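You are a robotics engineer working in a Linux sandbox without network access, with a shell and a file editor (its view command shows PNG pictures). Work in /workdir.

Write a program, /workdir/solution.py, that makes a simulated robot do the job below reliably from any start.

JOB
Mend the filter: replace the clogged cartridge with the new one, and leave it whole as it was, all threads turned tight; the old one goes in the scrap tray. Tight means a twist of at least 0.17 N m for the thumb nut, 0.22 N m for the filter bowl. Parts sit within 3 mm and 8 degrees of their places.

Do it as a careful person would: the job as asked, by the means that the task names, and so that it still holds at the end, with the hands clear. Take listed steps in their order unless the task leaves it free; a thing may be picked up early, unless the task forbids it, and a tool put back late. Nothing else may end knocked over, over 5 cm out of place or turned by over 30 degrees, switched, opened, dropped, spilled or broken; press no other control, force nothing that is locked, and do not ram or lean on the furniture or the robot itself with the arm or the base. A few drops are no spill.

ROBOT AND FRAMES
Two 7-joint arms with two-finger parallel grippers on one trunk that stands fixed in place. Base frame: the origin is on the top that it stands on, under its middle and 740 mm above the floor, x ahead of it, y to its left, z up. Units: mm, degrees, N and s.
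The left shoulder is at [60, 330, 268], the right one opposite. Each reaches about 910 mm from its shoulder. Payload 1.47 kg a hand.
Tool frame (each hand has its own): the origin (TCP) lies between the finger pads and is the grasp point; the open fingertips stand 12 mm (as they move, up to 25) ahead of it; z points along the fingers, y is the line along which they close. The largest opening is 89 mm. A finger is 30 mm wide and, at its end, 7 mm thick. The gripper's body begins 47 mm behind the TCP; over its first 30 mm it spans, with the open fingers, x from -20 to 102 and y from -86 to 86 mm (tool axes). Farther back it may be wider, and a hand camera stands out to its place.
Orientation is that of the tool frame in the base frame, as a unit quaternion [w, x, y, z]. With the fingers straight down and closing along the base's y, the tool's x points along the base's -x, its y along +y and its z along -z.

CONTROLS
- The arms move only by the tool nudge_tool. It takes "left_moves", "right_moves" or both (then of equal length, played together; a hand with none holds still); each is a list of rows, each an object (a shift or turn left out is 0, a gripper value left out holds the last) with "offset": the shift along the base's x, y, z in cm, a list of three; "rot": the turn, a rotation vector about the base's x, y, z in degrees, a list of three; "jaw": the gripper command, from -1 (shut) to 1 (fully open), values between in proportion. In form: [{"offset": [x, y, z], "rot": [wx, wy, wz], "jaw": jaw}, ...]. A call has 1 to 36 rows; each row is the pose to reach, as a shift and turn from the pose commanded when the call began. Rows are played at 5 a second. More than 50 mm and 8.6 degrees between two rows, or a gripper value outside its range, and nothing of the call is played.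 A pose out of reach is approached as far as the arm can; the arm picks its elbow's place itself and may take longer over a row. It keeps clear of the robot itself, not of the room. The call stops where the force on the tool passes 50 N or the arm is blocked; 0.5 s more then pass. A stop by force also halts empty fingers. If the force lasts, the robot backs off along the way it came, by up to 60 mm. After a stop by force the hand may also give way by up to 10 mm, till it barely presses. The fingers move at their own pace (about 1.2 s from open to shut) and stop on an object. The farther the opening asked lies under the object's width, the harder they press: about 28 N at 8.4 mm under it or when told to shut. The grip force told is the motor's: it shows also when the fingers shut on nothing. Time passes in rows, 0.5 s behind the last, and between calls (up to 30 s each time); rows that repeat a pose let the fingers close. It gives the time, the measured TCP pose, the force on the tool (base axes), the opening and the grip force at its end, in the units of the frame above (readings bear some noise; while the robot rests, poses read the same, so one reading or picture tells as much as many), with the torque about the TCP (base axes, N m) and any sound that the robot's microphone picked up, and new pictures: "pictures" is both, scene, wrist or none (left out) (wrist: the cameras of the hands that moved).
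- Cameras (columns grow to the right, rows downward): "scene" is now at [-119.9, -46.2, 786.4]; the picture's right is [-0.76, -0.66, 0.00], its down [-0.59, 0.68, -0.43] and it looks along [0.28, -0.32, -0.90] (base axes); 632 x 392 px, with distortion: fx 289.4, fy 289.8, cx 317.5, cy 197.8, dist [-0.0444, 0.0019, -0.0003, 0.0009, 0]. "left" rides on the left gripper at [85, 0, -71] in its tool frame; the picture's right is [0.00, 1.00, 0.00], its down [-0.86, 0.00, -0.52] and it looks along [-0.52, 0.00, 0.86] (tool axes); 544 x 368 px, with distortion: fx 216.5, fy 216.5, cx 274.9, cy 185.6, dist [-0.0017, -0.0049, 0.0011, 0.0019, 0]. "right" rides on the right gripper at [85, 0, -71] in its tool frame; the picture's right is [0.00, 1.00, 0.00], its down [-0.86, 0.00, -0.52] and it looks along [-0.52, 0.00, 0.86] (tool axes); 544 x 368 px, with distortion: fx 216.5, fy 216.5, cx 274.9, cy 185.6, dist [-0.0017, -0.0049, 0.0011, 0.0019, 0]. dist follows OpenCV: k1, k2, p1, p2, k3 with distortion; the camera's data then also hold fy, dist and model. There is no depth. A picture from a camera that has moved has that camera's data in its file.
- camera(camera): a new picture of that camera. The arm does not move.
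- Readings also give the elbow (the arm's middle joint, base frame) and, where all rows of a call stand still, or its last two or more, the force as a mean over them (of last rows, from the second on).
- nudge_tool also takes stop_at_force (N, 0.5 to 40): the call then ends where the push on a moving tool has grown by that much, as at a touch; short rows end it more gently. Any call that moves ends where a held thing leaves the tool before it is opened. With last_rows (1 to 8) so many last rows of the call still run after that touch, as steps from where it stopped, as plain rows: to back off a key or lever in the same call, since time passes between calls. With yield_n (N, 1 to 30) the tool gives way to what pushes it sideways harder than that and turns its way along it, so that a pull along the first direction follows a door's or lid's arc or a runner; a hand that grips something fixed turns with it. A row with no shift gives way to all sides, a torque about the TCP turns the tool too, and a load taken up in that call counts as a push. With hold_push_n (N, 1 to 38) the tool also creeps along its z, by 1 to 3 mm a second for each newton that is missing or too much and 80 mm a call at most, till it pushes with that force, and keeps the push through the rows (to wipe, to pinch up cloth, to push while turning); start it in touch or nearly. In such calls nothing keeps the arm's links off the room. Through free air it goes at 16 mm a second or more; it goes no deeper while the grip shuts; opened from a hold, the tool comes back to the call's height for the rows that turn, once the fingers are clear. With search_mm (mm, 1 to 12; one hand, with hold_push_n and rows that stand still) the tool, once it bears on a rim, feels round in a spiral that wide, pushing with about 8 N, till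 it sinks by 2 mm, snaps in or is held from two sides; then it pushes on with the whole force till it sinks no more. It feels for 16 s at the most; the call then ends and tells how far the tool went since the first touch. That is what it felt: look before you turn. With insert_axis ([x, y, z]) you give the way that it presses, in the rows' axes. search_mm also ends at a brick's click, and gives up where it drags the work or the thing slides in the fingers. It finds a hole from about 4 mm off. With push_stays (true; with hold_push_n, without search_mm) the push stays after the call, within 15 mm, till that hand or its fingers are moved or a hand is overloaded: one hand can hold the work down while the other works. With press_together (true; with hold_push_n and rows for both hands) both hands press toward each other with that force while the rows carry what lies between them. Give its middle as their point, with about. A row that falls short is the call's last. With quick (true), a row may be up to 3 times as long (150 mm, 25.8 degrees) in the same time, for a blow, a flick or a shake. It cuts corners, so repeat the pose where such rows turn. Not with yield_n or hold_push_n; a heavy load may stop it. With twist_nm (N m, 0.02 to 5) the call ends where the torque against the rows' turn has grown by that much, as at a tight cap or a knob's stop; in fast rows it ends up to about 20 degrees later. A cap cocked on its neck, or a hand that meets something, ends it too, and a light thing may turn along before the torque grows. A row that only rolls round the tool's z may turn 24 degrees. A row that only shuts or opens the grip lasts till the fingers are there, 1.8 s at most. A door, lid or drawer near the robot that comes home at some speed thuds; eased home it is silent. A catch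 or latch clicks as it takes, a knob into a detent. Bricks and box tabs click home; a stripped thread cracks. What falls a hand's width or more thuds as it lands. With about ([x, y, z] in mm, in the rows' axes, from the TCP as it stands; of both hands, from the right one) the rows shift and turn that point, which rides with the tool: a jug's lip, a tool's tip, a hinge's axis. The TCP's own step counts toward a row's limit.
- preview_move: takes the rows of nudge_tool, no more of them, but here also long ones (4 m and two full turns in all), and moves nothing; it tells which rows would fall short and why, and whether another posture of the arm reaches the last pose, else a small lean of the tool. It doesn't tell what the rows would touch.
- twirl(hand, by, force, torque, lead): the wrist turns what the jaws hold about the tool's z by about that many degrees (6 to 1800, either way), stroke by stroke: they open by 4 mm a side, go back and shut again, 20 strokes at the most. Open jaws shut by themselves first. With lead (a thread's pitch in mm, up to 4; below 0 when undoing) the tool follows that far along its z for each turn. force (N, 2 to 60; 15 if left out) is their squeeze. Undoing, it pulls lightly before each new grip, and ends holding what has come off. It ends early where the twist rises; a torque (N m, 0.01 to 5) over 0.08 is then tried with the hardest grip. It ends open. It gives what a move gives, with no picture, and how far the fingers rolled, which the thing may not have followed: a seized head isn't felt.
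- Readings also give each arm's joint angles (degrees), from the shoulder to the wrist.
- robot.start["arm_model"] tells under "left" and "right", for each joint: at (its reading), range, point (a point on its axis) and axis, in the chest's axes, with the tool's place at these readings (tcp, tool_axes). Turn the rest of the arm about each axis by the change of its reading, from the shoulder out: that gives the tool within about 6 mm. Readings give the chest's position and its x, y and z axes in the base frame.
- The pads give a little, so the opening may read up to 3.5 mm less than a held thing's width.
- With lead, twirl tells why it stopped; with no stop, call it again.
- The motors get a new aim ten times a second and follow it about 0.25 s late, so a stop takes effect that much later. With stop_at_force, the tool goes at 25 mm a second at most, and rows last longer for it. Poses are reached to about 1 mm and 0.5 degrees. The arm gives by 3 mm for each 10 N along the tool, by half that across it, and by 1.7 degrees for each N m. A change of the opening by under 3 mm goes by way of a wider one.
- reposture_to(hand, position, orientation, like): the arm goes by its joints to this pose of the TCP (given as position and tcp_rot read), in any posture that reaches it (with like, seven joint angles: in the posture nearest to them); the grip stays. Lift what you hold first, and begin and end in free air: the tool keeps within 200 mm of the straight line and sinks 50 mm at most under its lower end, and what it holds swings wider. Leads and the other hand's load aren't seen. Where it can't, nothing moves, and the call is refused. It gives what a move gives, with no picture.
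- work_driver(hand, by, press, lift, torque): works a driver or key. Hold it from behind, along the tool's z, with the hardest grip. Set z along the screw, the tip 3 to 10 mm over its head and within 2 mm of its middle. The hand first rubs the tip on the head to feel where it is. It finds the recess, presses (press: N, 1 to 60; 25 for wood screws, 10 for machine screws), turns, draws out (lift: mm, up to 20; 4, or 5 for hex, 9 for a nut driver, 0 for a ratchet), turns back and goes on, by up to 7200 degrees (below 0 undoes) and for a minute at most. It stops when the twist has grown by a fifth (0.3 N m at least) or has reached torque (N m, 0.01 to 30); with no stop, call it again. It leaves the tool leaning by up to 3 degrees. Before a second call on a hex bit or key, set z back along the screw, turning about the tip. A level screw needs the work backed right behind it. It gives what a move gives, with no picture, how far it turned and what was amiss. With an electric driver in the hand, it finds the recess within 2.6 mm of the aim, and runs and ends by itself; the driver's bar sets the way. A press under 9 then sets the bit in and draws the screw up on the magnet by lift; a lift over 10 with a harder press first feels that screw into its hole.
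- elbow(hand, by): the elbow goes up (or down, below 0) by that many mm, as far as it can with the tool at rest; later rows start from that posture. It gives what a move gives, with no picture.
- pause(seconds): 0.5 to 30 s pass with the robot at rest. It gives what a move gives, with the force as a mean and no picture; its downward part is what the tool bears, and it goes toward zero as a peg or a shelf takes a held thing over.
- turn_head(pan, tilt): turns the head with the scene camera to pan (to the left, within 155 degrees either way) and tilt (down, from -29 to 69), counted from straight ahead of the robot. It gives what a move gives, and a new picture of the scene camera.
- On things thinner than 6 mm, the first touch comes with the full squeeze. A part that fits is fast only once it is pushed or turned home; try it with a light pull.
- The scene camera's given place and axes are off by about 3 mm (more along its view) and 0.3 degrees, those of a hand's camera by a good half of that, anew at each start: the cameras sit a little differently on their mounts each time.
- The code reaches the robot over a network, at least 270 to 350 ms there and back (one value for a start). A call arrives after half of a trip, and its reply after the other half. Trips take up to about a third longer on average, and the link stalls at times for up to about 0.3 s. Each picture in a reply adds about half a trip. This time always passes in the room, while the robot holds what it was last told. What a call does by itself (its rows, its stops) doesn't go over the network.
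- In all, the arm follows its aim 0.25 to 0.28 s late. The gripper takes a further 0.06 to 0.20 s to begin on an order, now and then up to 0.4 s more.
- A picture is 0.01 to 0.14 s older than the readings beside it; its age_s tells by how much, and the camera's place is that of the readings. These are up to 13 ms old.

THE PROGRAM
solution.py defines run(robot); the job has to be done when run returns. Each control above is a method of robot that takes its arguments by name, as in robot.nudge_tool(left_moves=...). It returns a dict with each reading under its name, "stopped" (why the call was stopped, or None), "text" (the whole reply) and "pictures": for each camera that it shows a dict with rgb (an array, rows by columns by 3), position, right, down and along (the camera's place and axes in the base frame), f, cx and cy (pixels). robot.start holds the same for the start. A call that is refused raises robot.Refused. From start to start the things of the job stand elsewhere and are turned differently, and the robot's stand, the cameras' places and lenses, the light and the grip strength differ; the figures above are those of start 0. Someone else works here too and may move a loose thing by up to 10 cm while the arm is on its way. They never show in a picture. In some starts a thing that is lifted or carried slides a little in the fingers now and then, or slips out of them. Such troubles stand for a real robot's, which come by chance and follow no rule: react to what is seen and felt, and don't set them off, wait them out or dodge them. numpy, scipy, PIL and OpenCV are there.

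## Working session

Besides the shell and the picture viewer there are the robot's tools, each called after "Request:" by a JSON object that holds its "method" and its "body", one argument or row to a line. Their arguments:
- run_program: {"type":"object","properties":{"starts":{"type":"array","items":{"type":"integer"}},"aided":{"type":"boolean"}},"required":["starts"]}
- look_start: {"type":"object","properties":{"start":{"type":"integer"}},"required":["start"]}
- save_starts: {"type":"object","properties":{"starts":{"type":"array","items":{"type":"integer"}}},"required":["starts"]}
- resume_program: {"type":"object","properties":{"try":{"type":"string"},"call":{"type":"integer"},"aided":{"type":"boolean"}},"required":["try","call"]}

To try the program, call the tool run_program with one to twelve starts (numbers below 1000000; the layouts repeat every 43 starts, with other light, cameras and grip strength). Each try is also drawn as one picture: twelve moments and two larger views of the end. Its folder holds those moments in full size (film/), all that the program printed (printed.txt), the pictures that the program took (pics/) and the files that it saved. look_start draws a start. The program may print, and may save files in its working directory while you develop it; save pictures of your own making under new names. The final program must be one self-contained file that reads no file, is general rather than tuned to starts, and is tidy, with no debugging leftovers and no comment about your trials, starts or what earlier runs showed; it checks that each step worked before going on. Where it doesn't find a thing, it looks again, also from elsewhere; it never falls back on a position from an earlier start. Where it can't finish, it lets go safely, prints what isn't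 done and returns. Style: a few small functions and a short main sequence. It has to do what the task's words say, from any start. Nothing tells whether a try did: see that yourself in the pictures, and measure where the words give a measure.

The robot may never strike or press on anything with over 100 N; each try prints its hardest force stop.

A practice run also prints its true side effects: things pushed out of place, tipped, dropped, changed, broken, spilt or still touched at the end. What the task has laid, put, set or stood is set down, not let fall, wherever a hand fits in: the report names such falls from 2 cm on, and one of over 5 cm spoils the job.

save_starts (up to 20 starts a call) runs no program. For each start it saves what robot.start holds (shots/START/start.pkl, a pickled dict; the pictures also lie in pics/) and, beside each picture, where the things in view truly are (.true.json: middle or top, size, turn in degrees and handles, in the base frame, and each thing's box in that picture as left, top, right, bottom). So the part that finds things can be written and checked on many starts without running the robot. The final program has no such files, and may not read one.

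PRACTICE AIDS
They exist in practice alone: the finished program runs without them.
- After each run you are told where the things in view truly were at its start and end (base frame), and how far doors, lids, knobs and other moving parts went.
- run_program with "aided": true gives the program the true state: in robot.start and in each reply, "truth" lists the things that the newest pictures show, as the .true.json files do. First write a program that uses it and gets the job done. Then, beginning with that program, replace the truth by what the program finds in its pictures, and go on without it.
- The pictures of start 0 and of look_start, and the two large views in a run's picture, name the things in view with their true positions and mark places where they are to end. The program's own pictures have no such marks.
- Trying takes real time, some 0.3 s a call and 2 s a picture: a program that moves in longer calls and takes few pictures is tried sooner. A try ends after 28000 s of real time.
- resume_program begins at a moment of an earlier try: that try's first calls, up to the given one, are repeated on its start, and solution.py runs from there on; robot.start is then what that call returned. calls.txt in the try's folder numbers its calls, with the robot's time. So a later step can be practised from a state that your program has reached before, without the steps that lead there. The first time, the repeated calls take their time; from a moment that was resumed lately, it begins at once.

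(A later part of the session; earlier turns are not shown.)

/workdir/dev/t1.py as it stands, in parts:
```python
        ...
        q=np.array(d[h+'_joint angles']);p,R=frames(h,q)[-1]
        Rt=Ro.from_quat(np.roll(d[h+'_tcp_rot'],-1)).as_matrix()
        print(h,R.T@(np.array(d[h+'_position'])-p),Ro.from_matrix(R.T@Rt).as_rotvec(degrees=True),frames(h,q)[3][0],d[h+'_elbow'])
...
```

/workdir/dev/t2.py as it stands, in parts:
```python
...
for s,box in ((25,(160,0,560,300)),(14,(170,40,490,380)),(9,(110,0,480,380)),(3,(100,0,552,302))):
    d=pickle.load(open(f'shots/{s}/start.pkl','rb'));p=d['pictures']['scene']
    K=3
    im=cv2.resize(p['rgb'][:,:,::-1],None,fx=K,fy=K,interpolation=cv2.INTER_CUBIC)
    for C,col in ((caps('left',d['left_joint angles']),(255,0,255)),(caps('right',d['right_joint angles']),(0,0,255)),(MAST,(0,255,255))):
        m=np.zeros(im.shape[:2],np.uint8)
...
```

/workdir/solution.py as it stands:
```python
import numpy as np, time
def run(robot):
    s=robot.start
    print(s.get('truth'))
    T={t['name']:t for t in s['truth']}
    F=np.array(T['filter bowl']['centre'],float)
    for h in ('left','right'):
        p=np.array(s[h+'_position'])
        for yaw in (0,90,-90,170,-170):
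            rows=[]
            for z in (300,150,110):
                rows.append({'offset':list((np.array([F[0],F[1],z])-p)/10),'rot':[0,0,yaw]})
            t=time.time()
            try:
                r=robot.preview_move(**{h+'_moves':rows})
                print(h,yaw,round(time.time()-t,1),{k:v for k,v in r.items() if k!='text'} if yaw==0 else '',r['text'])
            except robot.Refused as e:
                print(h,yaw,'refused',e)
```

View /workdir/v.png

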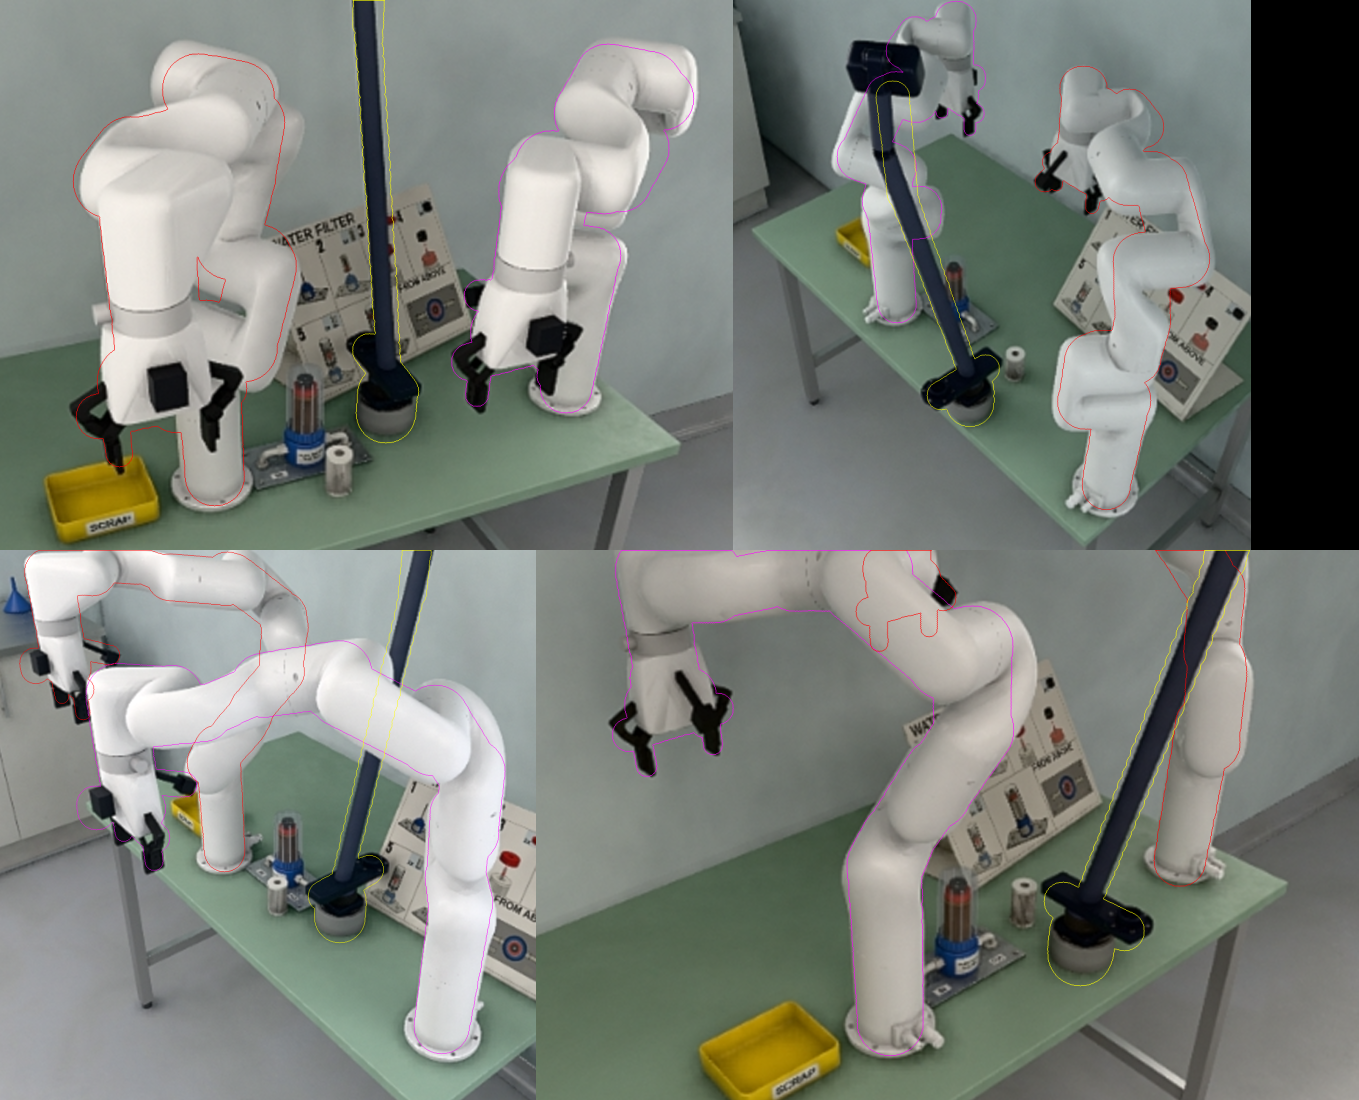

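```bash
cd /workdir; cat > dev/arm.py <<'E'
import cv2
import numpy as np
from scipy.spatial.transform import Rotation

# ---------------------------------------------------------------- the robot's body
# The right arm is described; the left one is its mirror image. Units: mm and degrees.
MIRROR = {"left": np.array([1.0, -1, 1]), "right": np.ones(3)}
OTHER = {"left": "right", "right": "left"}
SHOULDER = np.array([60.0, -330, 268])
LINKS = [((0, 0, 0), 0), ((0, 0, 0), -90), ((0, -293, 0), 90), ((52.5, 0, 0), 90),
         ((77.5, -342.5, 0), 90), ((0, 0, 0), 90), ((76, 97, 0), -90)]  # offset, twist
TOOL = 150.0
JOINT_MIN = np.array([-170, -111, -170, 5, -170, -90, -170])
JOINT_MAX = np.array([170, 113, 170, 176, 170, 173, 170])
# Capsules (end, end, radius) in the frame of each link.
SHAPES = [
    [((0, 0, -260), (0, 0, 0), 49), ((0, 0, 0), (0, 65, 0), 52)],
    [((0, 0, 65), (0, -115, 65), 50), ((0, -125, 0), (0, -220, 0), 47)],
    [((0, 0, -80), (52, 0, 0), 47), ((52, 0, 0), (52, -65, 0), 48)],
    [((0, 0, 65), (70, -100, 50), 46), ((77, -110, 0), (77, -210, 0), 46)],
    [((0, 0, -140), (0, 65, -70), 35), ((0, 65, -70), (0, 60, 0), 39)],
    [((0, 0, 0), (76, 0, 0), 47), ((76, 0, 0), (76, 90, 0), 44)],
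    [((0, 0, 10), (0, 0, 45), 44), ((0, -25, 68), (0, 25, 68), 38), ((40, 0, 50), (88, 0, 74), 22),
     ((-45, 0, 60), (-50, 0, 60), 27), ((0, -64, 100), (0, 64, 100), 22),
     ((0, -54, 115), (0, -48, 148), 16), ((0, 54, 115), (0, 48, 148), 16)]]
MAST = [((0, 0, 0), (0, 0, 30), 50), ((45, 0, 80), (-75, 0, 85), 32),
        ((0, 0, 90), (-140, 0, 620), 24), ((-140, 0, 620), (-140, 0, 740), 24),
        ((-135, -40, 790), (-135, 40, 790), 55)]


def balls_of(capsules):
    """Rows (x, y, z, radius) of balls that fill the capsules."""
    return np.array([[*c, r] for a, b, r in capsules
                     for c in np.linspace(a, b, 2 + int(np.linalg.norm(np.subtract(a, b)) / r / 1.2))])


LINK_BALLS = [balls_of(shape) for shape in SHAPES]
LINK_OF = np.concatenate([np.full(len(b), i) for i, b in enumerate(LINK_BALLS)])


def turn(axis, degrees):
    """Rotation matrices about the x, y or z axis."""
    vector = np.multiply.outer(np.radians(degrees), np.eye(3)["xyz".index(axis)])
    return Rotation.from_rotvec(vector).as_matrix()


def downward(yaw):
    """The tool straight down, its camera on the side that `yaw` points to."""
    return turn("z", yaw) @ turn("x", 180)


def mirrored(hand, p, R):
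    m = MIRROR[hand]
    return p * m, R * m[:, None] * m


def link_frames(Q):
    Q = np.atleast_2d(Q) * [1, 1, 1, -1, 1, 1, 1] + [0, 0, 0, 180, 0, 0, 0]
    p, R = np.tile(SHOULDER, (len(Q), 1)), np.tile(np.eye(3), (len(Q), 1, 1))
    for (offset, twist), q in zip(LINKS, Q.T):
        p, R = p + R @ offset, R @ turn("x", twist) @ turn("z", q)
        yield p, R


def tool_poses(hand, Q):
    *_, (p, R) = link_frames(Q)
    return mirrored(hand, p + TOOL * R[:, :, 2], R)


def arm_balls(hand, Q):
    """The arm as balls: an array of postures by balls by (x, y, z, radius)."""
    centres = np.concatenate([p[:, None] + b[:, :3] @ R.transpose(0, 2, 1)
                              for (p, R), b in zip(link_frames(Q), LINK_BALLS)], axis=1)
    radii = np.broadcast_to(np.vstack(LINK_BALLS)[:, 3:], centres.shape[:2] + (1,))
    return np.concatenate([centres * MIRROR[hand], radii], axis=2)


def postures(hand, p, R, rolls=np.arange(-165.0, 166, 7.5)):
    """Joint angles that reach the pose: an array of 4 branches by angles of the last joint by 7, NaN where none does."""
    p, R = mirrored(hand, np.asarray(p, float), R)
    R6 = R @ turn("z", -rolls) @ turn("x", 90)
    wrist = p - TOOL * R[:, 2] - R6 @ LINKS[6][0] - SHOULDER
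    span = np.linalg.norm(wrist, axis=1)
    upper, fore = np.hypot(293, 52.5), np.hypot(342.5, 77.5)
    with np.errstate(invalid="ignore", divide="ignore"):
        bend = np.arccos((span ** 2 - upper ** 2 - fore ** 2) / (2 * upper * fore))
        bend += np.arctan2(52.5, 293) + np.arctan2(77.5, 342.5)
        lean = np.arctan2(52.5 - 77.5 * np.cos(bend) + 342.5 * np.sin(bend),
                          293 + 77.5 * np.sin(bend) + 342.5 * np.cos(bend))
        u = wrist / span[:, None]
        along = np.sum(u * R6[:, :, 2], axis=1)
        e1 = (R6[:, :, 2] - along[:, None] * u) / np.sqrt(1 - along ** 2)[:, None]
        swivel = np.arccos(-along / np.sqrt(1 - along ** 2) / np.tan(bend - lean))
    fits = np.isfinite(swivel)
    bend, lean, swivel = (np.degrees(np.nan_to_num(a)) for a in (bend, lean, swivel))
    found = []
    for side in (1, -1):
        R3 = np.stack([e1, np.cross(u, e1), u], axis=2) @ turn("z", side * swivel) @ turn("y", -lean)
        V = (R3 @ turn("x", 90) @ turn("z", 180 - bend) @ turn("x", 90)).transpose(0, 2, 1) @ R6
        for s in (1, -1):
            q = np.degrees([np.arctan2(s * R3[:, 1, 2], s * R3[:, 0, 2]), s * np.arccos(R3[:, 2, 2].clip(-1, 1)),
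                            np.arctan2(s * R3[:, 2, 1], -s * R3[:, 2, 0]), np.radians(bend),
                            np.arctan2(V[:, 0, 2], -V[:, 1, 2]), np.arctan2(V[:, 2, 0], V[:, 2, 1]),
                            np.radians(rolls)]).T
            q[~fits | (q < JOINT_MIN).any(axis=1) | (q > JOINT_MAX).any(axis=1)] = np.nan
            found.append(q)
    return np.array(found)


def gaps(balls, others):
    """For each posture, the least gap between its balls and the other balls."""
    a, b = balls[..., :3], others[..., :3]
    square = (a * a).sum(-1)[..., :, None] + (b * b).sum(-1)[..., None, :] - 2 * a @ np.swapaxes(b, -1, -2)
    return (np.sqrt(square.clip(0)) - balls[..., 3:] - others[..., None, :, 3]).min(axis=(-1, -2))
E
cat > dev/t3.py <<'E'
exec(open('dev/arm.py').read())
import time
np.set_printoptions(precision=0,suppress=True,linewidth=200)
print(len(LINK_OF),np.bincount(LINK_OF))
mast=balls_of(MAST)
def clear(h,Q,oth):
    B=arm_balls(h,Q)
    return np.c_[gaps(B[:,LINK_OF>=5],B[:,LINK_OF<=1]),gaps(B[:,(LINK_OF==4)],B[:,LINK_OF<=1]),gaps(B[:,LINK_OF>=1],mast),gaps(B,oth)]
for h,p,qo in (('left',(0,-170,140),[-90,0,0,90,0,90,0]),('right',(0,-170,140),[-90,0,0,90,0,90,0]),('right',(0,-500,60),[-90,0,0,90,0,90,0]),('left',(150,-220,120),[-150,0,0,90,0,90,0]),('right',(100,-500,60),[-90,0,0,90,0,90,0])):
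  oth=arm_balls(OTHER[h],qo)[0]
  print(h,p)
  for yaw in range(0,360,45):
    t=time.time()
    Q=postures(h,p,downward(yaw)).reshape(-1,7);Q=Q[np.isfinite(Q[:,0])]
    if not len(Q): print(yaw,'none');continue
    P,R=tool_poses(h,Q)
    assert abs(P-p).max()<1e-3 and abs(R-downward(yaw)).max()<1e-4
    c=clear(h,Q,oth);i=np.argmax(np.minimum(c.min(1),40)-.02*abs(Q[:,[2,4]]).sum(1))
    print(yaw,len(Q),Q[i],c[i],round(time.time()-t,3))
E
python3 dev/t3.py
```

```text
64 [ 9  6  6  7  7  6 23]
left (0, -170, 140)
0 45 [ 94.  12.   3. 117.  -1.  51.  98.] [299. 191.  50.  45.] 0.026
45 39 [ 94.  12.   3. 117.  -1.  51. 142.] [299. 191.  50.  48.] 0.013
90 40 [  62.   15.   37.  117.  -11.   52. -165.] [273. 191.  43.  50.] 0.013
135 43 [  94.   12.    3.  117.   -1.   51. -128.] [299. 191.  50.  52.] 0.014
180 45 [ 94.  12.   3. 117.  -1.  51. -82.] [299. 191.  50.  45.] 0.014
225 41 [ 94.  12.   3. 117.  -1.  51. -38.] [299. 191.  50.  48.] 0.012
270 41 [ 94.  12.   3. 117.  -1.  51.   7.] [299. 191.  50.  23.] 0.013
315 45 [ 94.  12.   3. 117.  -1.  51.  53.] [299. 191.  50.  27.] 0.014
right (0, -170, 140)
0 54 [ 80. -77.  32. 176.  32.  81.  82.] [ 41.  40.  64. 370.] 0.017
45 48 [ 80. -77.  32. 176.  32.  81.  38.] [ 41.  40.  80. 367.] 0.014
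90 50 [145. -80. -36. 175. -36.  84.  53.] [ 50.  68.  43. 345.] 0.015
135 48 [ 80. -77.  32. 176.  32.  81. -53.] [ 41.  40.  65. 383.] 0.015
180 48 [ 80. -77.  32. 176.  32.  81. -98.] [ 41.  40.  64. 370.] 0.015
225 52 [  80.  -77.   32.  176.   32.   81. -142.] [ 41.  40.  80. 388.] 0.016
270 52 [ 145.  -80.  -36.  175.  -36.   84. -128.] [ 23.  68.  74. 377.] 0.016
315 52 [ 80. -77.  32. 176.  32.  81. 128.] [ 27.  40.  84. 385.] 0.016
right (0, -500, 60)
0 38 [-10. -67. -75. 168. 110. -70. 158.] [ 51.  41. 175. 485.] 0.012
45 38 [-10. -67. -75. 168. 110. -70. 112.] [ 39.  41. 175. 485.] 0.013
90 38 [-10. -67. -75. 168. 110. -70.  68.] [ 33.  41. 175. 485.] 0.012
135 38 [-10. -67. -75. 168. 110. -70.  22.] [ 55.  41. 175. 485.] 0.012
180 32 [-10. -67. -75. 168. 110. -70. -22.] [ 51.  41. 175. 485.] 0.011
225 33 [-10. -67. -75. 168. 110. -70. -68.] [ 62.  41. 175. 485.] 0.009
270 34 [ -10.  -67.  -75.  168.  110.  -70. -112.] [ 59.  41. 175. 485.] 0.009
315 32 [ -10.  -67.  -75.  168.  110.  -70. -158.] [ 55.  41. 175. 485.] 0.009
left (150, -220, 120)
0 34 [ 76.  23.   5. 105.  -3.  52.  82.] [314. 203. 147.  30.] 0.009
45 34 [ 76.  23.   5. 105.  -3.  52. 128.] [314. 203. 147.  17.] 0.009
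90 29 [ 96.  24. -17. 105.   9.  52. 165.] [314. 203. 119.  32.] 0.008
135 30 [  76.   23.    5.  105.   -3.   52. -142.] [314. 203. 146.   8.] 0.008
180 34 [ 76.  23.   5. 105.  -3.  52. -98.] [314. 203. 147.  30.] 0.009
225 34 [ 76.  23.   5. 105.  -3.  52. -53.] [314. 203. 147. -12.] 0.009
270 30 [ 76.  23.   5. 105.  -3.  52.  -7.] [314. 203. 147.  24.] 0.008
315 34 [ 76.  23.   5. 105.  -3.  52.  38.] [314. 203. 147.   8.] 0.009
right (100, -500, 60)
0 30 [  8. -32. -65. 164. 133. -42. 165.] [ 42.  79. 207. 492.] 0.008
45 36 [ 20. -60. -72. 168. 114. -64. 142.] [ 54.  42. 207. 495.] 0.01
90 36 [ 25. -78. -76. 170. 106. -81. 105.] [ 23.  29. 208. 498.] 0.012
135 36 [ 20. -60. -72. 168. 114. -64.  53.] [ 42.  42. 207. 495.] 0.012
180 36 [ 20. -60. -72. 168. 114. -64.   7.] [ 42.  42. 207. 495.] 0.012
225 30 [ 20. -60. -72. 168. 114. -64. -38.] [ 54.  42. 207. 495.] 0.01
270 34 [ 20. -60. -72. 168. 114. -64. -82.] [ 51.  42. 207. 495.] 0.009
315 31 [  20.  -60.  -72.  168.  114.  -64. -128.] [ 59.  42. 207. 495.] 0.008
```

```bash
cd /workdir; cat > dev/rig0.py <<'E'

import pickle, time
np.set_printoptions(precision=2,suppress=True,linewidth=200)
MASTB=balls_of(MAST)
class Rig:
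    def __init__(s,robot):
        s.robot=robot; s.now=dict(robot.start); s.room=np.zeros((1,4))-[0,0,999,0]; s.n=0; s.rng=np.random.default_rng(0)
    def call(s,name,**k):
        r=getattr(s.robot,name)(**k); s.now.update(r); s.last=r
        for c,p in r.get('pictures',{}).items():
            s.n+=1; pickle.dump(dict(pic=p,now={a:b for a,b in s.now.items() if a!='pictures'},cam=c),open(f'p{s.n:03d}.pkl','wb'))
        return r
    def q(s,h): return np.array(s.now[h+'_joint angles'],float)
    def p(s,h): return np.array(s.now[h+'_position'],float)
    def R(s,h): return Rotation.from_quat(np.roll(s.now[h+'_tcp_rot'],-1)).as_matrix()
    def clear(s,h,Q):
        B=arm_balls(h,Q); mv=B[:,LINK_OF>=1]
        return np.min([gaps(B[:,LINK_OF>=4],B[:,LINK_OF<=1]),gaps(mv,np.vstack([MASTB,s.room])),gaps(B[:,3:],arm_balls(OTHER[h],s.q(OTHER[h]))[0]),(mv[...,2]-mv[...,3]).min(1)+20],axis=0)
    def best(s,h,p,R):
        Q=postures(h,p,R).reshape(-1,7);Q=Q[np.isfinite(Q[:,0])]
        c=s.clear(h,Q); i=np.argmax(np.minimum(c,40)-.03*abs(Q[:,[2,4]]).sum(1)-.01*abs(Q-s.q(h)).sum(1))
        return Q[i]
    def route(s,h,g):
        a=s.q(h); need=min(20,s.clear(h,[a,g]).min()-2)
        def free(u,v): return s.clear(h,np.linspace(u,v,2+int(abs(u-v).max()/3))).min()>need
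        if free(a,g): return [a,g]
        for k in range(2000):
            v=np.clip((a+g)/2+s.rng.normal(size=7)*(10+k/10),JOINT_MIN,JOINT_MAX)
            if s.clear(h,v)[0]>need and free(a,v) and free(v,g): return [a,v,g]
        raise RuntimeError('no route')
    def repost(s,h,q):
        p,R=tool_poses(h,q); t=s.now['t']; t0=time.time()
        r=s.call('reposture_to',hand=h,position=p[0].tolist(),orientation=np.roll(Rotation.from_matrix(R[0]).as_quat(),1).tolist(),like=[float(x) for x in q])
        print('repost',h,q.round(),'err',abs(s.q(h)-q).max().round(1),s.p(h)-p[0],'dt',round(s.now['t']-t,1),'real',round(time.time()-t0,1),r['stopped'])
    def goq(s,h,g):
        w=s.route(h,np.array(g,float))
        for u,v in zip(w,w[1:]):
            n=1+int(abs(u-v).max()/70)
            for q in np.linspace(u,v,n+1)[1:]: s.repost(h,q)
    def go(s,h,p,R): s.goq(h,s.best(h,p,R))
    def line(s,h,p=None,R=None,jaw=None,step=25,hold=0,**k):
        d=np.zeros(3) if p is None else np.array(p)-s.p(h)
        w=np.zeros(3) if R is None else Rotation.from_matrix(R@s.R(h).T).as_rotvec(degrees=True)
        n=int(max(np.linalg.norm(d)/step,np.linalg.norm(w)/8))+1
        rows=[dict(offset=(d*f/10).tolist(),rot=(w*f).tolist(),**({} if jaw is None else dict(jaw=jaw))) for f in list(np.arange(1,n+1)/n)+[1]*hold]
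        t0=time.time();r=s.call('nudge_tool',**{h+'_moves':rows},**k)
        s.show(h,'line',time.time()-t0)
        return r
    def show(s,h,tag,dt=0):
        n=s.now
        print(tag,'t',n['t'],s.p(h),'yaw %.1f'%np.degrees(np.arctan2(s.R(h)[1,0],s.R(h)[0,0])),'F',n[h+'_contact_force'],'T',n[h+'_torque'],'w',n[h+'_gripper_width'],n[h+'_grip_force'],'q',s.q(h).round(),'real %.1f'%dt,s.last['stopped'],{k:v for k,v in s.last.items() if not k.startswith(('left_','right_','chest','head')) and k not in('t','text','truth','pictures','stopped')})
    def pic(s,h):
        r=s.call('camera',camera=h); return r
def jaw(w): return 2*w/89-1
E
cat > dev/e1.py <<'E'
def run(robot):
    g=Rig(robot)
    F=np.array([0,-170.,0])
    g.room=np.array([[0,-170,z,35] for z in (20,60,100,135)]+[[109,79,40,30]],float)
    g.goq('right',[-80,0,0,90,0,90,0])
    g.go('left',[230,-170,400],downward(0)); g.pic('left')
    g.go('left',[200,50,400],downward(0)); g.pic('left')
    g.go('left',[0,-170,260],downward(0)); g.pic('left'); g.pic('scene')
    print(g.last['text'])
    g.line('left',[0,-170,190],pictures='wrist')
    g.line('left',[0,-170,145],step=10,stop_at_force=5,pictures='wrist')
    print(g.last['text'])
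    g.line('left',jaw=-1,hold=3,pictures='wrist')
    print(g.last['text'])
    t=time.time();g.call('twirl',hand='left',by=-360,force=20,lead=-2)
    print(time.time()-t,g.last['text'])
    g.pic('left')
E
cat dev/arm.py dev/rig0.py dev/e1.py > solution.py
```

```text
(no output)
```

Request:
{"method": "run_program", "body": {
  "starts": [0],
  "aided": true
}}

```text
start 0: the program ran to its end; ended at 69 s after 17 calls; force stops 0; side effects: none; picture: runs/005_start0/film.png
truly, at the start (base frame, mm): new cartridge middle [109.0, 79.0, 35.0], turned 99.0 degrees; seal plate middle [0.0, -170.0, 137.0], turned 90.0 degrees; thumb nut middle [0.0, -170.0, 149.0], turned 90.0 degrees; filter bowl middle [0.0, -170.0, 109.0], turned 90.0 degrees; clogged cartridge middle [0.0, -170.0, 97.0], turned 90.0 degrees; scrap tray top [0.0, -500.0, 4.0], turned 90.0 degrees
truly, at the end (base frame, mm): new cartridge middle [109.0, 79.0, 35.0], turned 99.0 degrees; seal plate middle [0.0, -170.0, 137.0], turned 90.0 degrees; thumb nut middle [0.0, -170.0, 149.0], turned 90.0 degrees; filter bowl middle [0.0, -170.0, 112.0], turned 90.0 degrees; clogged cartridge middle [0.0, -170.0, 97.0], turned 90.0 degrees; scrap tray top [0.0, -500.0, 4.0], turned 90.0 degrees; scrap tray middle [0.0, -500.0, 20.0], turned 90.0 degrees; leaflet middle [-247.0, 127.0, 133.0], turned 110.0 degrees
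6.5, 12.1, 10.7, 116.4, -2.7, 52.0, 98.7]
left_elbow: [58.1, 218.0, 542.5]
right_position: [141.7, -793.7, 391.6]
right_tcp_rot: [0.0, 0.765, -0.643, 0.0]
right_contact_force: [-0.8, 0.4, 0.1]
right_torque: [-0.03, -0.02, -0.01]
right_gripper_width: 88.8
right_grip_force: 0.1
right_joint angles: [-74.5, 0.0, -5.5, 90.0, 0.0, 90.0, 0.1]
right_elbow: [68.8, -383.0, 559.9]
left joints allow a turn about the tool's z of: [280.0, -80.0]
chest position: [-0.0, -0.0, 267.9]
chest axes: [[1.0, 0.0, 0.0], [0.0, 1.0, 0.0], [0.0, 0.0, 1.0]]
head pan, tilt: [-49.1, 64.6]
line t 27.1 [   0.4 -170.1  145.4] yaw 0.0 F [0.3, -0.1, -0.3] T [0.01, -0.01, 0.0] w 56.8 27.7 q [ 86.  12.  11. 116.  -3.  52.  99.] real 4.1 None {"left joints allow a turn about the tool's z of": [280.0, -80.0]}
t: 27.1
left_position: [0.4, -170.1, 145.4]
left_tcp_rot: [-0.002, 1.0, 0.0, -0.001]
left_contact_force: [0.3, -0.1, -0.3]
left_mean force: [0.03, 0.09, 0.02]
left_torque: [0.01, -0.01, 0.0]
left_gripper_width: 56.8
left_grip_force: 27.7
left_joint angles: [86.5, 12.1, 10.7, 116.4, -2.7, 51.9, 98.7]
left_elbow: [58.1, 218.0, 542.5]
right_position: [141.7, -793.7, 391.6]
right_tcp_rot: [0.0, 0.765, -0.643, 0.0]
right_contact_force: [0.1, 0.4, 0.4]
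right_mean force: [-0.2, -0.11, 0.09]
right_torque: [0.01, -0.02, -0.03]
right_gripper_width: 88.8
right_grip_force: 0.1
right_joint angles: [-74.5, 0.0, -5.5, 90.0, 0.0, 90.0, 0.1]
right_elbow: [68.8, -383.0, 559.9]
left joints allow a turn about the tool's z of: [280.0, -80.0]
chest position: [-0.0, -0.0, 267.9]
chest axes: [[1.0, 0.0, 0.0], [0.0, 1.0, 0.0], [0.0, 0.0, 1.0]]
head pan, tilt: [-49.1, 64.6]
48.19666838645935 t: 68.1
left_position: [0.4, -170.2, 148.0]
left_tcp_rot: [-0.002, 1.0, -0.005, 0.001]
left_contact_force: [-0.1, -0.3, -0.4]
left_mean force: [-0.12, 0.04, -0.17]
left_torque: [-0.05, -0.01, 0.0]
left_gripper_width: 71.1
left_grip_force: 0.1
left_joint angles: [76.6, 12.5, 21.3, 116.2, -5.7, 52.5, 100.4]
left_elbow: [65.5, 217.2, 541.8]
right_position: [141.7, -793.7, 391.6]
right_tcp_rot: [0.0, 0.765, -0.643, 0.0]
right_contact_force: [-0.5, -0.2, -0.9]
right_mean force: [0.08, -0.14, -0.11]
right_torque: [-0.02, 0.0, 0.0]
right_gripper_width: 88.8
right_grip_force: 0.0
right_joint angles: [-74.5, 0.0, -5.5, 90.0, 0.0, 90.0, 0.1]
right_elbow: [68.8, -383.0, 559.9]
chest position: [-0.0, -0.0, 267.9]
chest axes: [[1.0, 0.0, 0.0], [0.0, 1.0, 0.0], [0.0, 0.0, 1.0]]
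head pan, tilt: [-49.1, 64.6]
fingers rolled: -360.0
strokes: 4
```

```bash
cd /workdir; grep -E '^(repost|line)' runs/005_start0/printed.txt | cut -c1-220; ls runs/005_start0 runs/005_start0/pics | tr '\n' ' '; cat > dev/sheet.py <<'E'
import sys,cv2,numpy as np
# sheet.py cols scale files...
c=int(sys.argv[1]);k=float(sys.argv[2]);ims=[]
for f in sys.argv[3:]:
    im=cv2.imread(f);im=cv2.resize(im,(int(544*k),int(368*k)),interpolation=cv2.INTER_AREA if k<1 else cv2.INTER_CUBIC)
    cv2.putText(im,f.split('/')[-1][:-4],(3,14),0,.5,(0,0,255),1);ims.append(im)
while len(ims)%c: ims.append(ims[0]*0)
cv2.imwrite('/workdir/v.png',np.vstack([np.hstack(ims[i:i+c]) for i in range(0,len(ims),c)]))
E
python3 dev/sheet.py 2 1.2 $(ls runs/005_start0/pics/*.png | grep -v 000_ | head -6)
```

```text
repost right [-59. -24.  13. 116.   8.  88.  98.] err 1.6 [-0.63 -0.59  0.65] dt 1.9 real 1.9 None
repost right [-70. -12.   7. 103.   4.  89.  49.] err 0.4 [-0.57  0.02  0.35] dt 2.0 real 1.3 None
repost right [-80.   0.   0.  90.   0.  90.   0.] err 5.5 [-0.59 -0.06  0.3 ] dt 2.1 real 2.1 None
repost left [ 51.   2.  11.  89.  -2.  90. -58.] err 1.6 [-0.27 -0.36 -0.56] dt 2.4 real 2.2 None
repost left [51.  8. 18. 80. -4. 93.  8.] err 6.5 [-0.   -0.52  0.31] dt 2.4 real 1.5 None
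repost left [51. 14. 25. 72. -6. 95. 75.] err 1.3 [-0.3 -0.9 -0.1] dt 2.3 real 1.6 None
repost left [ 55. -30.   6. 116.   3.  94.  60.] err 2.6 [-0.3  0.5 -0.7] dt 2.4 real 1.5 None
repost left [ 88.   5.   9. 105.  -1.  69.  98.] err 7.8 [ 0.8  0.4 -0.5] dt 3.0 real 2.4 None
line t 21.7 [  -0.6 -169.9  190.6] yaw 0.0 F [-1.2, -0.9, 0.2] T [0.0, 0.01, -0.01] w 89.1 0.0 q [ 87.   9.  11. 113.  -2.  59.  98.] real 2.5 None {"left joints allow a turn about the tool's z of": [50.0, -80.0]}
line t 24.5 [   0.5 -170.1  145.5] yaw 0.0 F [-0.6, 0.1, 0.1] T [0.02, -0.02, 0.02] w 89.1 0.0 q [ 86.  12.  11. 116.  -3.  52.  99.] real 2.9 None {"left joints allow a turn about the tool's z of": [280.0, -80.0]}
line t 27.1 [   0.4 -170.1  145.4] yaw 0.0 F [0.3, -0.1, -0.3] T [0.01, -0.01, 0.0] w 56.8 27.7 q [ 86.  12.  11. 116.  -3.  52.  99.] real 4.1 None {"left joints allow a turn about the tool's z of": [280.0, -80.0]}
runs/005_start0: calls.txt film film.png p001.pkl p002.pkl p003.pkl p004.pkl p005.pkl p006.pkl p007.pkl p008.pkl pics printed.txt solution.py  runs/005_start0/pics: 000_left.json 000_left.png 000_right.json 000_right.png 000_scene.json 000_scene.png 009_left.json 009_left.png 011_left.json 011_left.png 014_left.json 014_left.png 015_scene.json 015_scene.png 016_left.json 016_left.png 017_left.json 017_left.png 019_left.json 019_left.png 022_left.json 022_left.png 
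```

View /workdir/v.png

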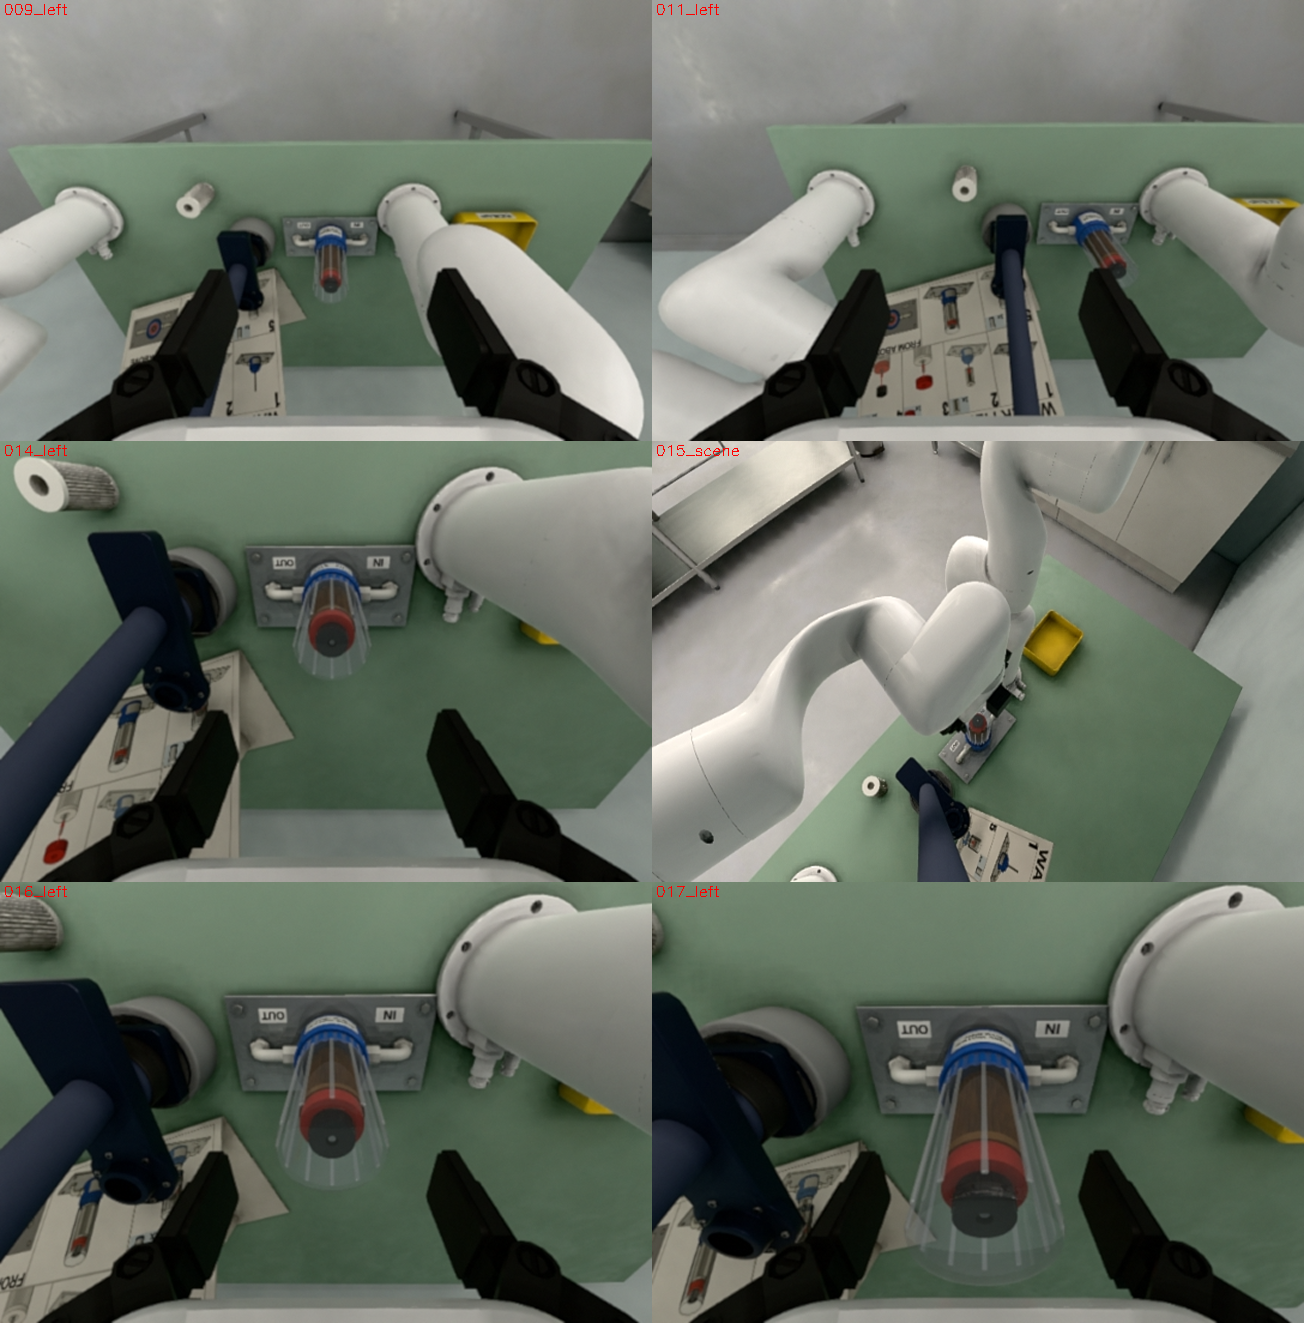

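```bash
cd /workdir; tail -4 runs/005_start0/calls.txt | cut -c1-150; cat > dev/e2.py <<'E'
def tr(g,*names):
    for t in g.last.get('truth',[]):
        if any(n in t['name'] for n in names): print('   TRUE',t['name'],t.get('centre'),t.get('yaw'),t.get('tilt'))
def tw(g,h,**k):
    t=time.time();g.call('twirl',hand=h,**k);g.show(h,'twirl%s'%k,time.time()-t)
def run(robot):
    g=Rig(robot);h='left'
    tw(g,h,by=-1080,force=20,lead=-3); g.pic(h); tr(g,'bowl')
    if g.now['left_grip_force']<3:
        tw(g,h,by=-720,force=20,lead=-3); g.pic(h); tr(g,'bowl')
    p=g.p(h)
    g.line(h,p+[0,0,20],jaw=-1,step=5,stop_at_force=10,pictures='wrist'); tr(g,'bowl','nut')
    g.line(h,p+[0,0,150],step=15,pictures='wrist'); tr(g,'bowl')
    g.line(h,[150,-200,p[2]+150],step=15,pictures='wrist'); tr(g,'bowl')
    g.line(h,[150,-200,105],step=15); 
    g.line(h,[150,-200,85],step=1,stop_at_force=3,pictures='wrist'); tr(g,'bowl')
    g.line(h,jaw=1,hold=4,pictures='wrist'); tr(g,'bowl')
    g.line(h,[150,-200,230],step=25,pictures='wrist'); tr(g,'bowl')
    g.line(h,[0,-170,230],step=25,pictures='wrist'); tr(g,'bowl','nut')
    g.line(h,[0,-170,180],step=25,jaw=jaw(45),pictures='wrist'); tr(g,'bowl','nut')
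E
cat dev/arm.py dev/rig0.py dev/e2.py > solution.py
```

```text
14 24.5 s nudge_tool
15 27.1 s nudge_tool
16 68.1 s twirl
17 68.5 s camera
```

Request:
{"method": "resume_program", "body": {
  "try": "runs/005_start0",
  "call": 16,
  "aided": true
}}

```text
start 0: the program crashed; ended at 205 s after 9 calls; force stops 2, the hardest at 50 N; side effects: none; picture: runs/006_start0/film.png
truly, at the start (base frame, mm): new cartridge middle [109.0, 79.0, 35.0], turned 99.0 degrees; seal plate middle [0.0, -170.0, 137.0], turned 90.0 degrees; thumb nut middle [0.0, -170.0, 149.0], turned 90.0 degrees; filter bowl middle [0.0, -170.0, 109.0], turned 90.0 degrees; clogged cartridge middle [0.0, -170.0, 97.0], turned 90.0 degrees; scrap tray top [0.0, -500.0, 4.0], turned 90.0 degrees
truly, at the end (base frame, mm): new cartridge middle [109.0, 79.0, 35.0], turned 99.0 degrees; seal plate middle [0.0, -170.0, 137.0], turned 90.0 degrees; thumb nut middle [0.0, -170.0, 149.0], turned 90.0 degrees; filter bowl middle [0.0, -170.0, 117.0], turned 64.0 degrees; clogged cartridge middle [0.0, -170.0, 97.0], turned 90.0 degrees; scrap tray top [0.0, -500.0, 4.0], turned 90.0 degrees; scrap tray middle [0.0, -500.0, 20.0], turned 90.0 degrees; leaflet middle [-247.0, 127.0, 133.0], turned 110.0 degrees
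force on the tool passed its limit at 50 N (the readings are from after the stop); the commanded pose is now the measured one {"left joints allow a turn about the tool's z of": [60.0, -70.0], 'stops so far': '1, the hardest at 50 N', 'stopped in row 3 (left hand)': 'the force on the tool passed its limit at 50 N (the readings are from after the stop); the commanded pose is now the measured one'}
   TRUE filter bowl [0.0, -170.0, 118.0] 139.0 0
line t 202.8 [   1.5 -169.9  163.4] yaw 7.3 F [-1.5, -0.1, -0.4] T [-0.04, -0.01, 0.02] w 56.7 27.6 q [ 67.  12.  31. 115.  -6.  55. 108.] real 4.0 stopped in row 4 (left hand): the force on the tool passed its limit at 50 N (the readings are from after the stop); the commanded pose is now the measured one {"left joints allow a turn about the tool's z of": [60.0, -70.0], 'stops so far': '2, the hardest at 50 N', 'stopped in row 4 (left hand)': 'the force on the tool passed its limit at 50 N (the readings are from after the stop); the commanded pose is now the measured one'}
   TRUE filter bowl [0.0, -170.0, 118.0] 139.0 0
line t 204.7 [  46.  -175.8  154.9] yaw 6.9 F [-1.2, -0.7, -0.1] T [0.03, 0.03, 0.05] w 34.8 1.8 q [ 64.  14.  29. 114.  -6.  55. 103.] real 2.8 stopped in row 5 (left hand): the held thing left the tool; the commanded pose is now the measured one {"left joints allow a turn about the tool's z of": [50.0, -70.0], 'stops so far': '2, the hardest at 50 N', 'stopped in row 5 (left hand)': 'the held thing left the tool; the commanded pose is now the measured one'}
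Traceback (most recent call last):
  File "solution.py", line 184, in run
    g.line(h,[150,-200,85],step=1,stop_at_force=3,pictures='wrist'); tr(g,'bowl')
    ~~~~~~^^^^^^^^^^^^^^^^^^^^^^^^^^^^^^^^^^^^^^^^^^^^^^^^^^^^^^^^^
  File "solution.py", line 160, in line
    t0=time.time();r=s.call('nudge_tool',**{h+'_moves':rows},**k)
                     ~~~~~~^^^^^^^^^^^^^^^^^^^^^^^^^^^^^^^^^^^^^^
  File "solution.py", line 123, in call
    r=getattr(s.robot,name)(**k); s.now.update(r); s.last=r
Refused: the rows must be a list of 1 to 36 entries
```

```bash
cd /workdir; head -8 runs/006_start0/printed.txt | cut -c1-420; cat runs/006_start0/calls.txt | tail -10; python3 dev/sheet.py 2 1 $(ls runs/006_start0/pics/*left.png | tail -6)
```

```text
twirl{'by': -1080, 'force': 20, 'lead': -3} t 136.8 [   0.2 -169.6  154.1] yaw 51.3 F [-0.1, 0.0, 0.4] T [0.0, 0.01, 0.02] w 71.3 0.0 q [ 74.  12.  24. 116.  -6.  53. 152.] real 66.8 None {'fingers rolled': -591.0, 'strokes': 6}
   TRUE filter bowl [0.0, -170.0, 117.0] -38.0 0
twirl{'by': -720, 'force': 20, 'lead': -3} t 197.5 [  -0.2 -169.9  156.4] yaw 8.3 F [-0.6, -0.5, 0.2] T [-0.02, 0.0, -0.01] w 71.3 0.1 q [ 68.  12.  31. 116.  -8.  54. 110.] real 62.9 it turns too hard, or the strokes slip, at about 1.26 N m {'fingers rolled': -223.0, 'strokes': 6}
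   TRUE filter bowl [0.0, -170.0, 118.0] 139.0 0
line t 199.7 [  -0.1 -170.   161.3] yaw 8.3 F [0.4, -1.4, 0.9] T [0.03, 0.01, -0.02] w 56.7 27.3 q [ 68.  12.  31. 115.  -7.  54. 110.] real 2.9 stopped in row 4 (left hand): the force on the tool changed by as much as was asked; the commanded pose now lies on the row's line, as far along as the tool got {"left joints allow a turn about the tool's z of": [60.0, -70.0], 'stopped in row 4 (left hand)': "the force on th
   TRUE thumb nut [0.0, -170.0, 149.0] 90.0 0
   TRUE filter bowl [0.0, -170.0, 118.0] 139.0 0
line t 201.2 [  -0.  -170.   162.3] yaw 8.1 F [0.7, -1.5, 0.7] T [0.01, -0.05, -0.02] w 56.7 27.3 q [ 67.  12.  31. 115.  -7.  55. 110.] real 2.9 stopped in row 3 (left hand): the force on the tool passed its limit at 50 N (the readings are from after the stop); the commanded pose is now the measured one {"left joints allow a turn about the tool's z of": [60.0, -70.0], 'stops so far': '1, the hardest at 50 N', 'stopp
15 27.1 s nudge_tool
16 67.7 s twirl
17 136.8 s twirl
18 137.2 s camera
19 197.5 s twirl
20 197.9 s camera
21 199.7 s nudge_tool
22 201.2 s nudge_tool
23 202.8 s nudge_tool
24 204.7 s nudge_tool
```

View /workdir/v.png

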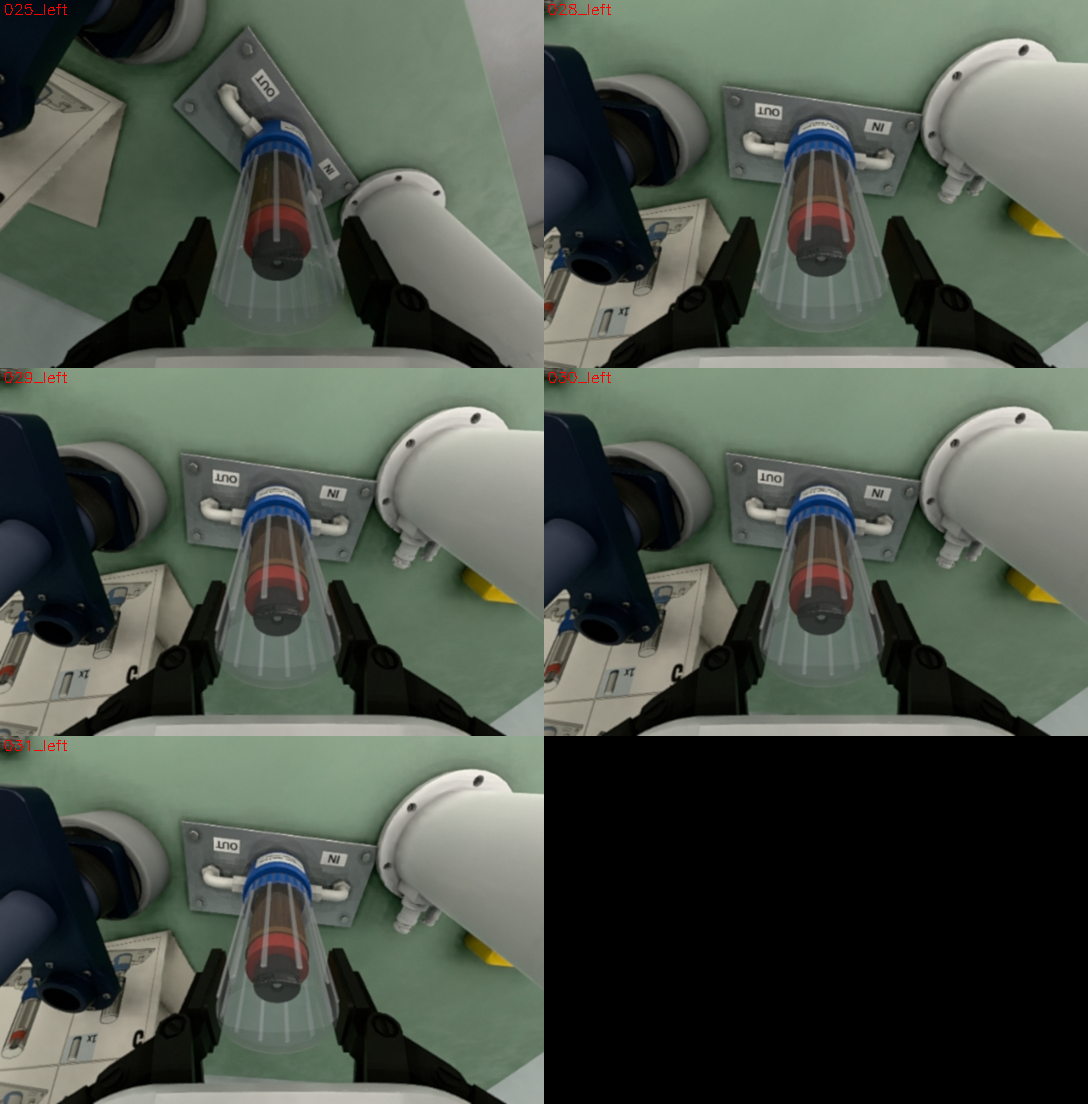

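```bash
cd /workdir; cat > dev/util.py <<'E'
def tr(g,*names):
    for t in g.last.get('truth',[]):
        if any(n in t['name'] for n in names): print('   TRUE',t['name'],t.get('centre'),t.get('yaw'),t.get('tilt'))
def tw(g,h,**k):
    t=time.time();g.call('twirl',hand=h,**k);g.show(h,'twirl%s'%k,time.time()-t)
def rows(g,h,L,**k):
    r=g.call('nudge_tool',**{h+'_moves':[dict(offset=[x/10 for x in a],rot=[0,0,b],**({'jaw':c} if c is not None else {})) for a,b,c in L]},**k)
    g.show(h,'rows'); return r
E
python3 - <<'E'
s=open('/workdir/dev/rig0.py').read()
a=s.index("        print(tag,'t'");b=s.index("    def pic(")
s=s[:a]+"""        print(tag,'t',n['t'],s.p(h),'yaw %.1f'%np.degrees(np.arctan2(s.R(h)[1,0],s.R(h)[0,0])),'F',s.last.get(h+'_mean force',n[h+'_contact_force']),'T',n[h+'_torque'],'w',n[h+'_gripper_width'],n[h+'_grip_force'],(s.last['stopped'] or '')[:90],{k:v for k,v in s.last.items() if not k.startswith(('left','right','chest','head','stop')) and k not in('t','text','truth','pictures')} or '')
"""+s[b:]
s=s.replace("n=int(max(np.linalg.norm(d)/step,np.linalg.norm(w)/8))+1","n=min(36-hold,int(max(np.linalg.norm(d)/step,np.linalg.norm(w)/8))+1)")
open('/workdir/dev/rig0.py','w').write(s)
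E
cat > dev/e3.py <<'E'
def run(robot):
    g=Rig(robot);h='left'
    g.line(h,[0,-170,150],downward(-60))
    g.line(h,jaw=-1,hold=3)
    for i in range(6):
        rows(g,h,[((0,0,.08*k),10*k,None) for k in (1,2,2,2)],twist_nm=.5,pictures='wrist' if i%2 else 'none'); tr(g,'bowl')
    g.line(h,jaw=jaw(72),hold=3)
    g.line(h,[0,-170,150],downward(-60))
    g.line(h,jaw=-1,hold=3)
    for i in range(8):
        rows(g,h,[((0,0,.08*k),7*k,None) for k in (1,2,2,2)],twist_nm=.5,pictures='wrist' if i%2 else 'none'); tr(g,'bowl')
    g.line(h,g.p(h)+[0,0,8],step=1,stop_at_force=8,pictures='wrist'); tr(g,'bowl')
E
cat dev/arm.py dev/rig0.py dev/util.py dev/e3.py > solution.py
python3 -c "
import cv2,numpy as np
a=cv2.imread('shots/17/pics/000_scene.png')[200:330,300:430]
b=cv2.imread('shots/13/pics/000_scene.png')[200:330,250:380]
c=cv2.imread('runs/006_start0/pics/028_left.png')[100:200,230:330][::-1,::-1]
d=cv2.imread('shots/17/pics/000_scene.png')[100:345,380:625]
cv2.imwrite('v.png',np.hstack([cv2.resize(x,(400,400),interpolation=cv2.INTER_CUBIC) for x in (a,b,c,d)]))"
```

```text
(no output)
```

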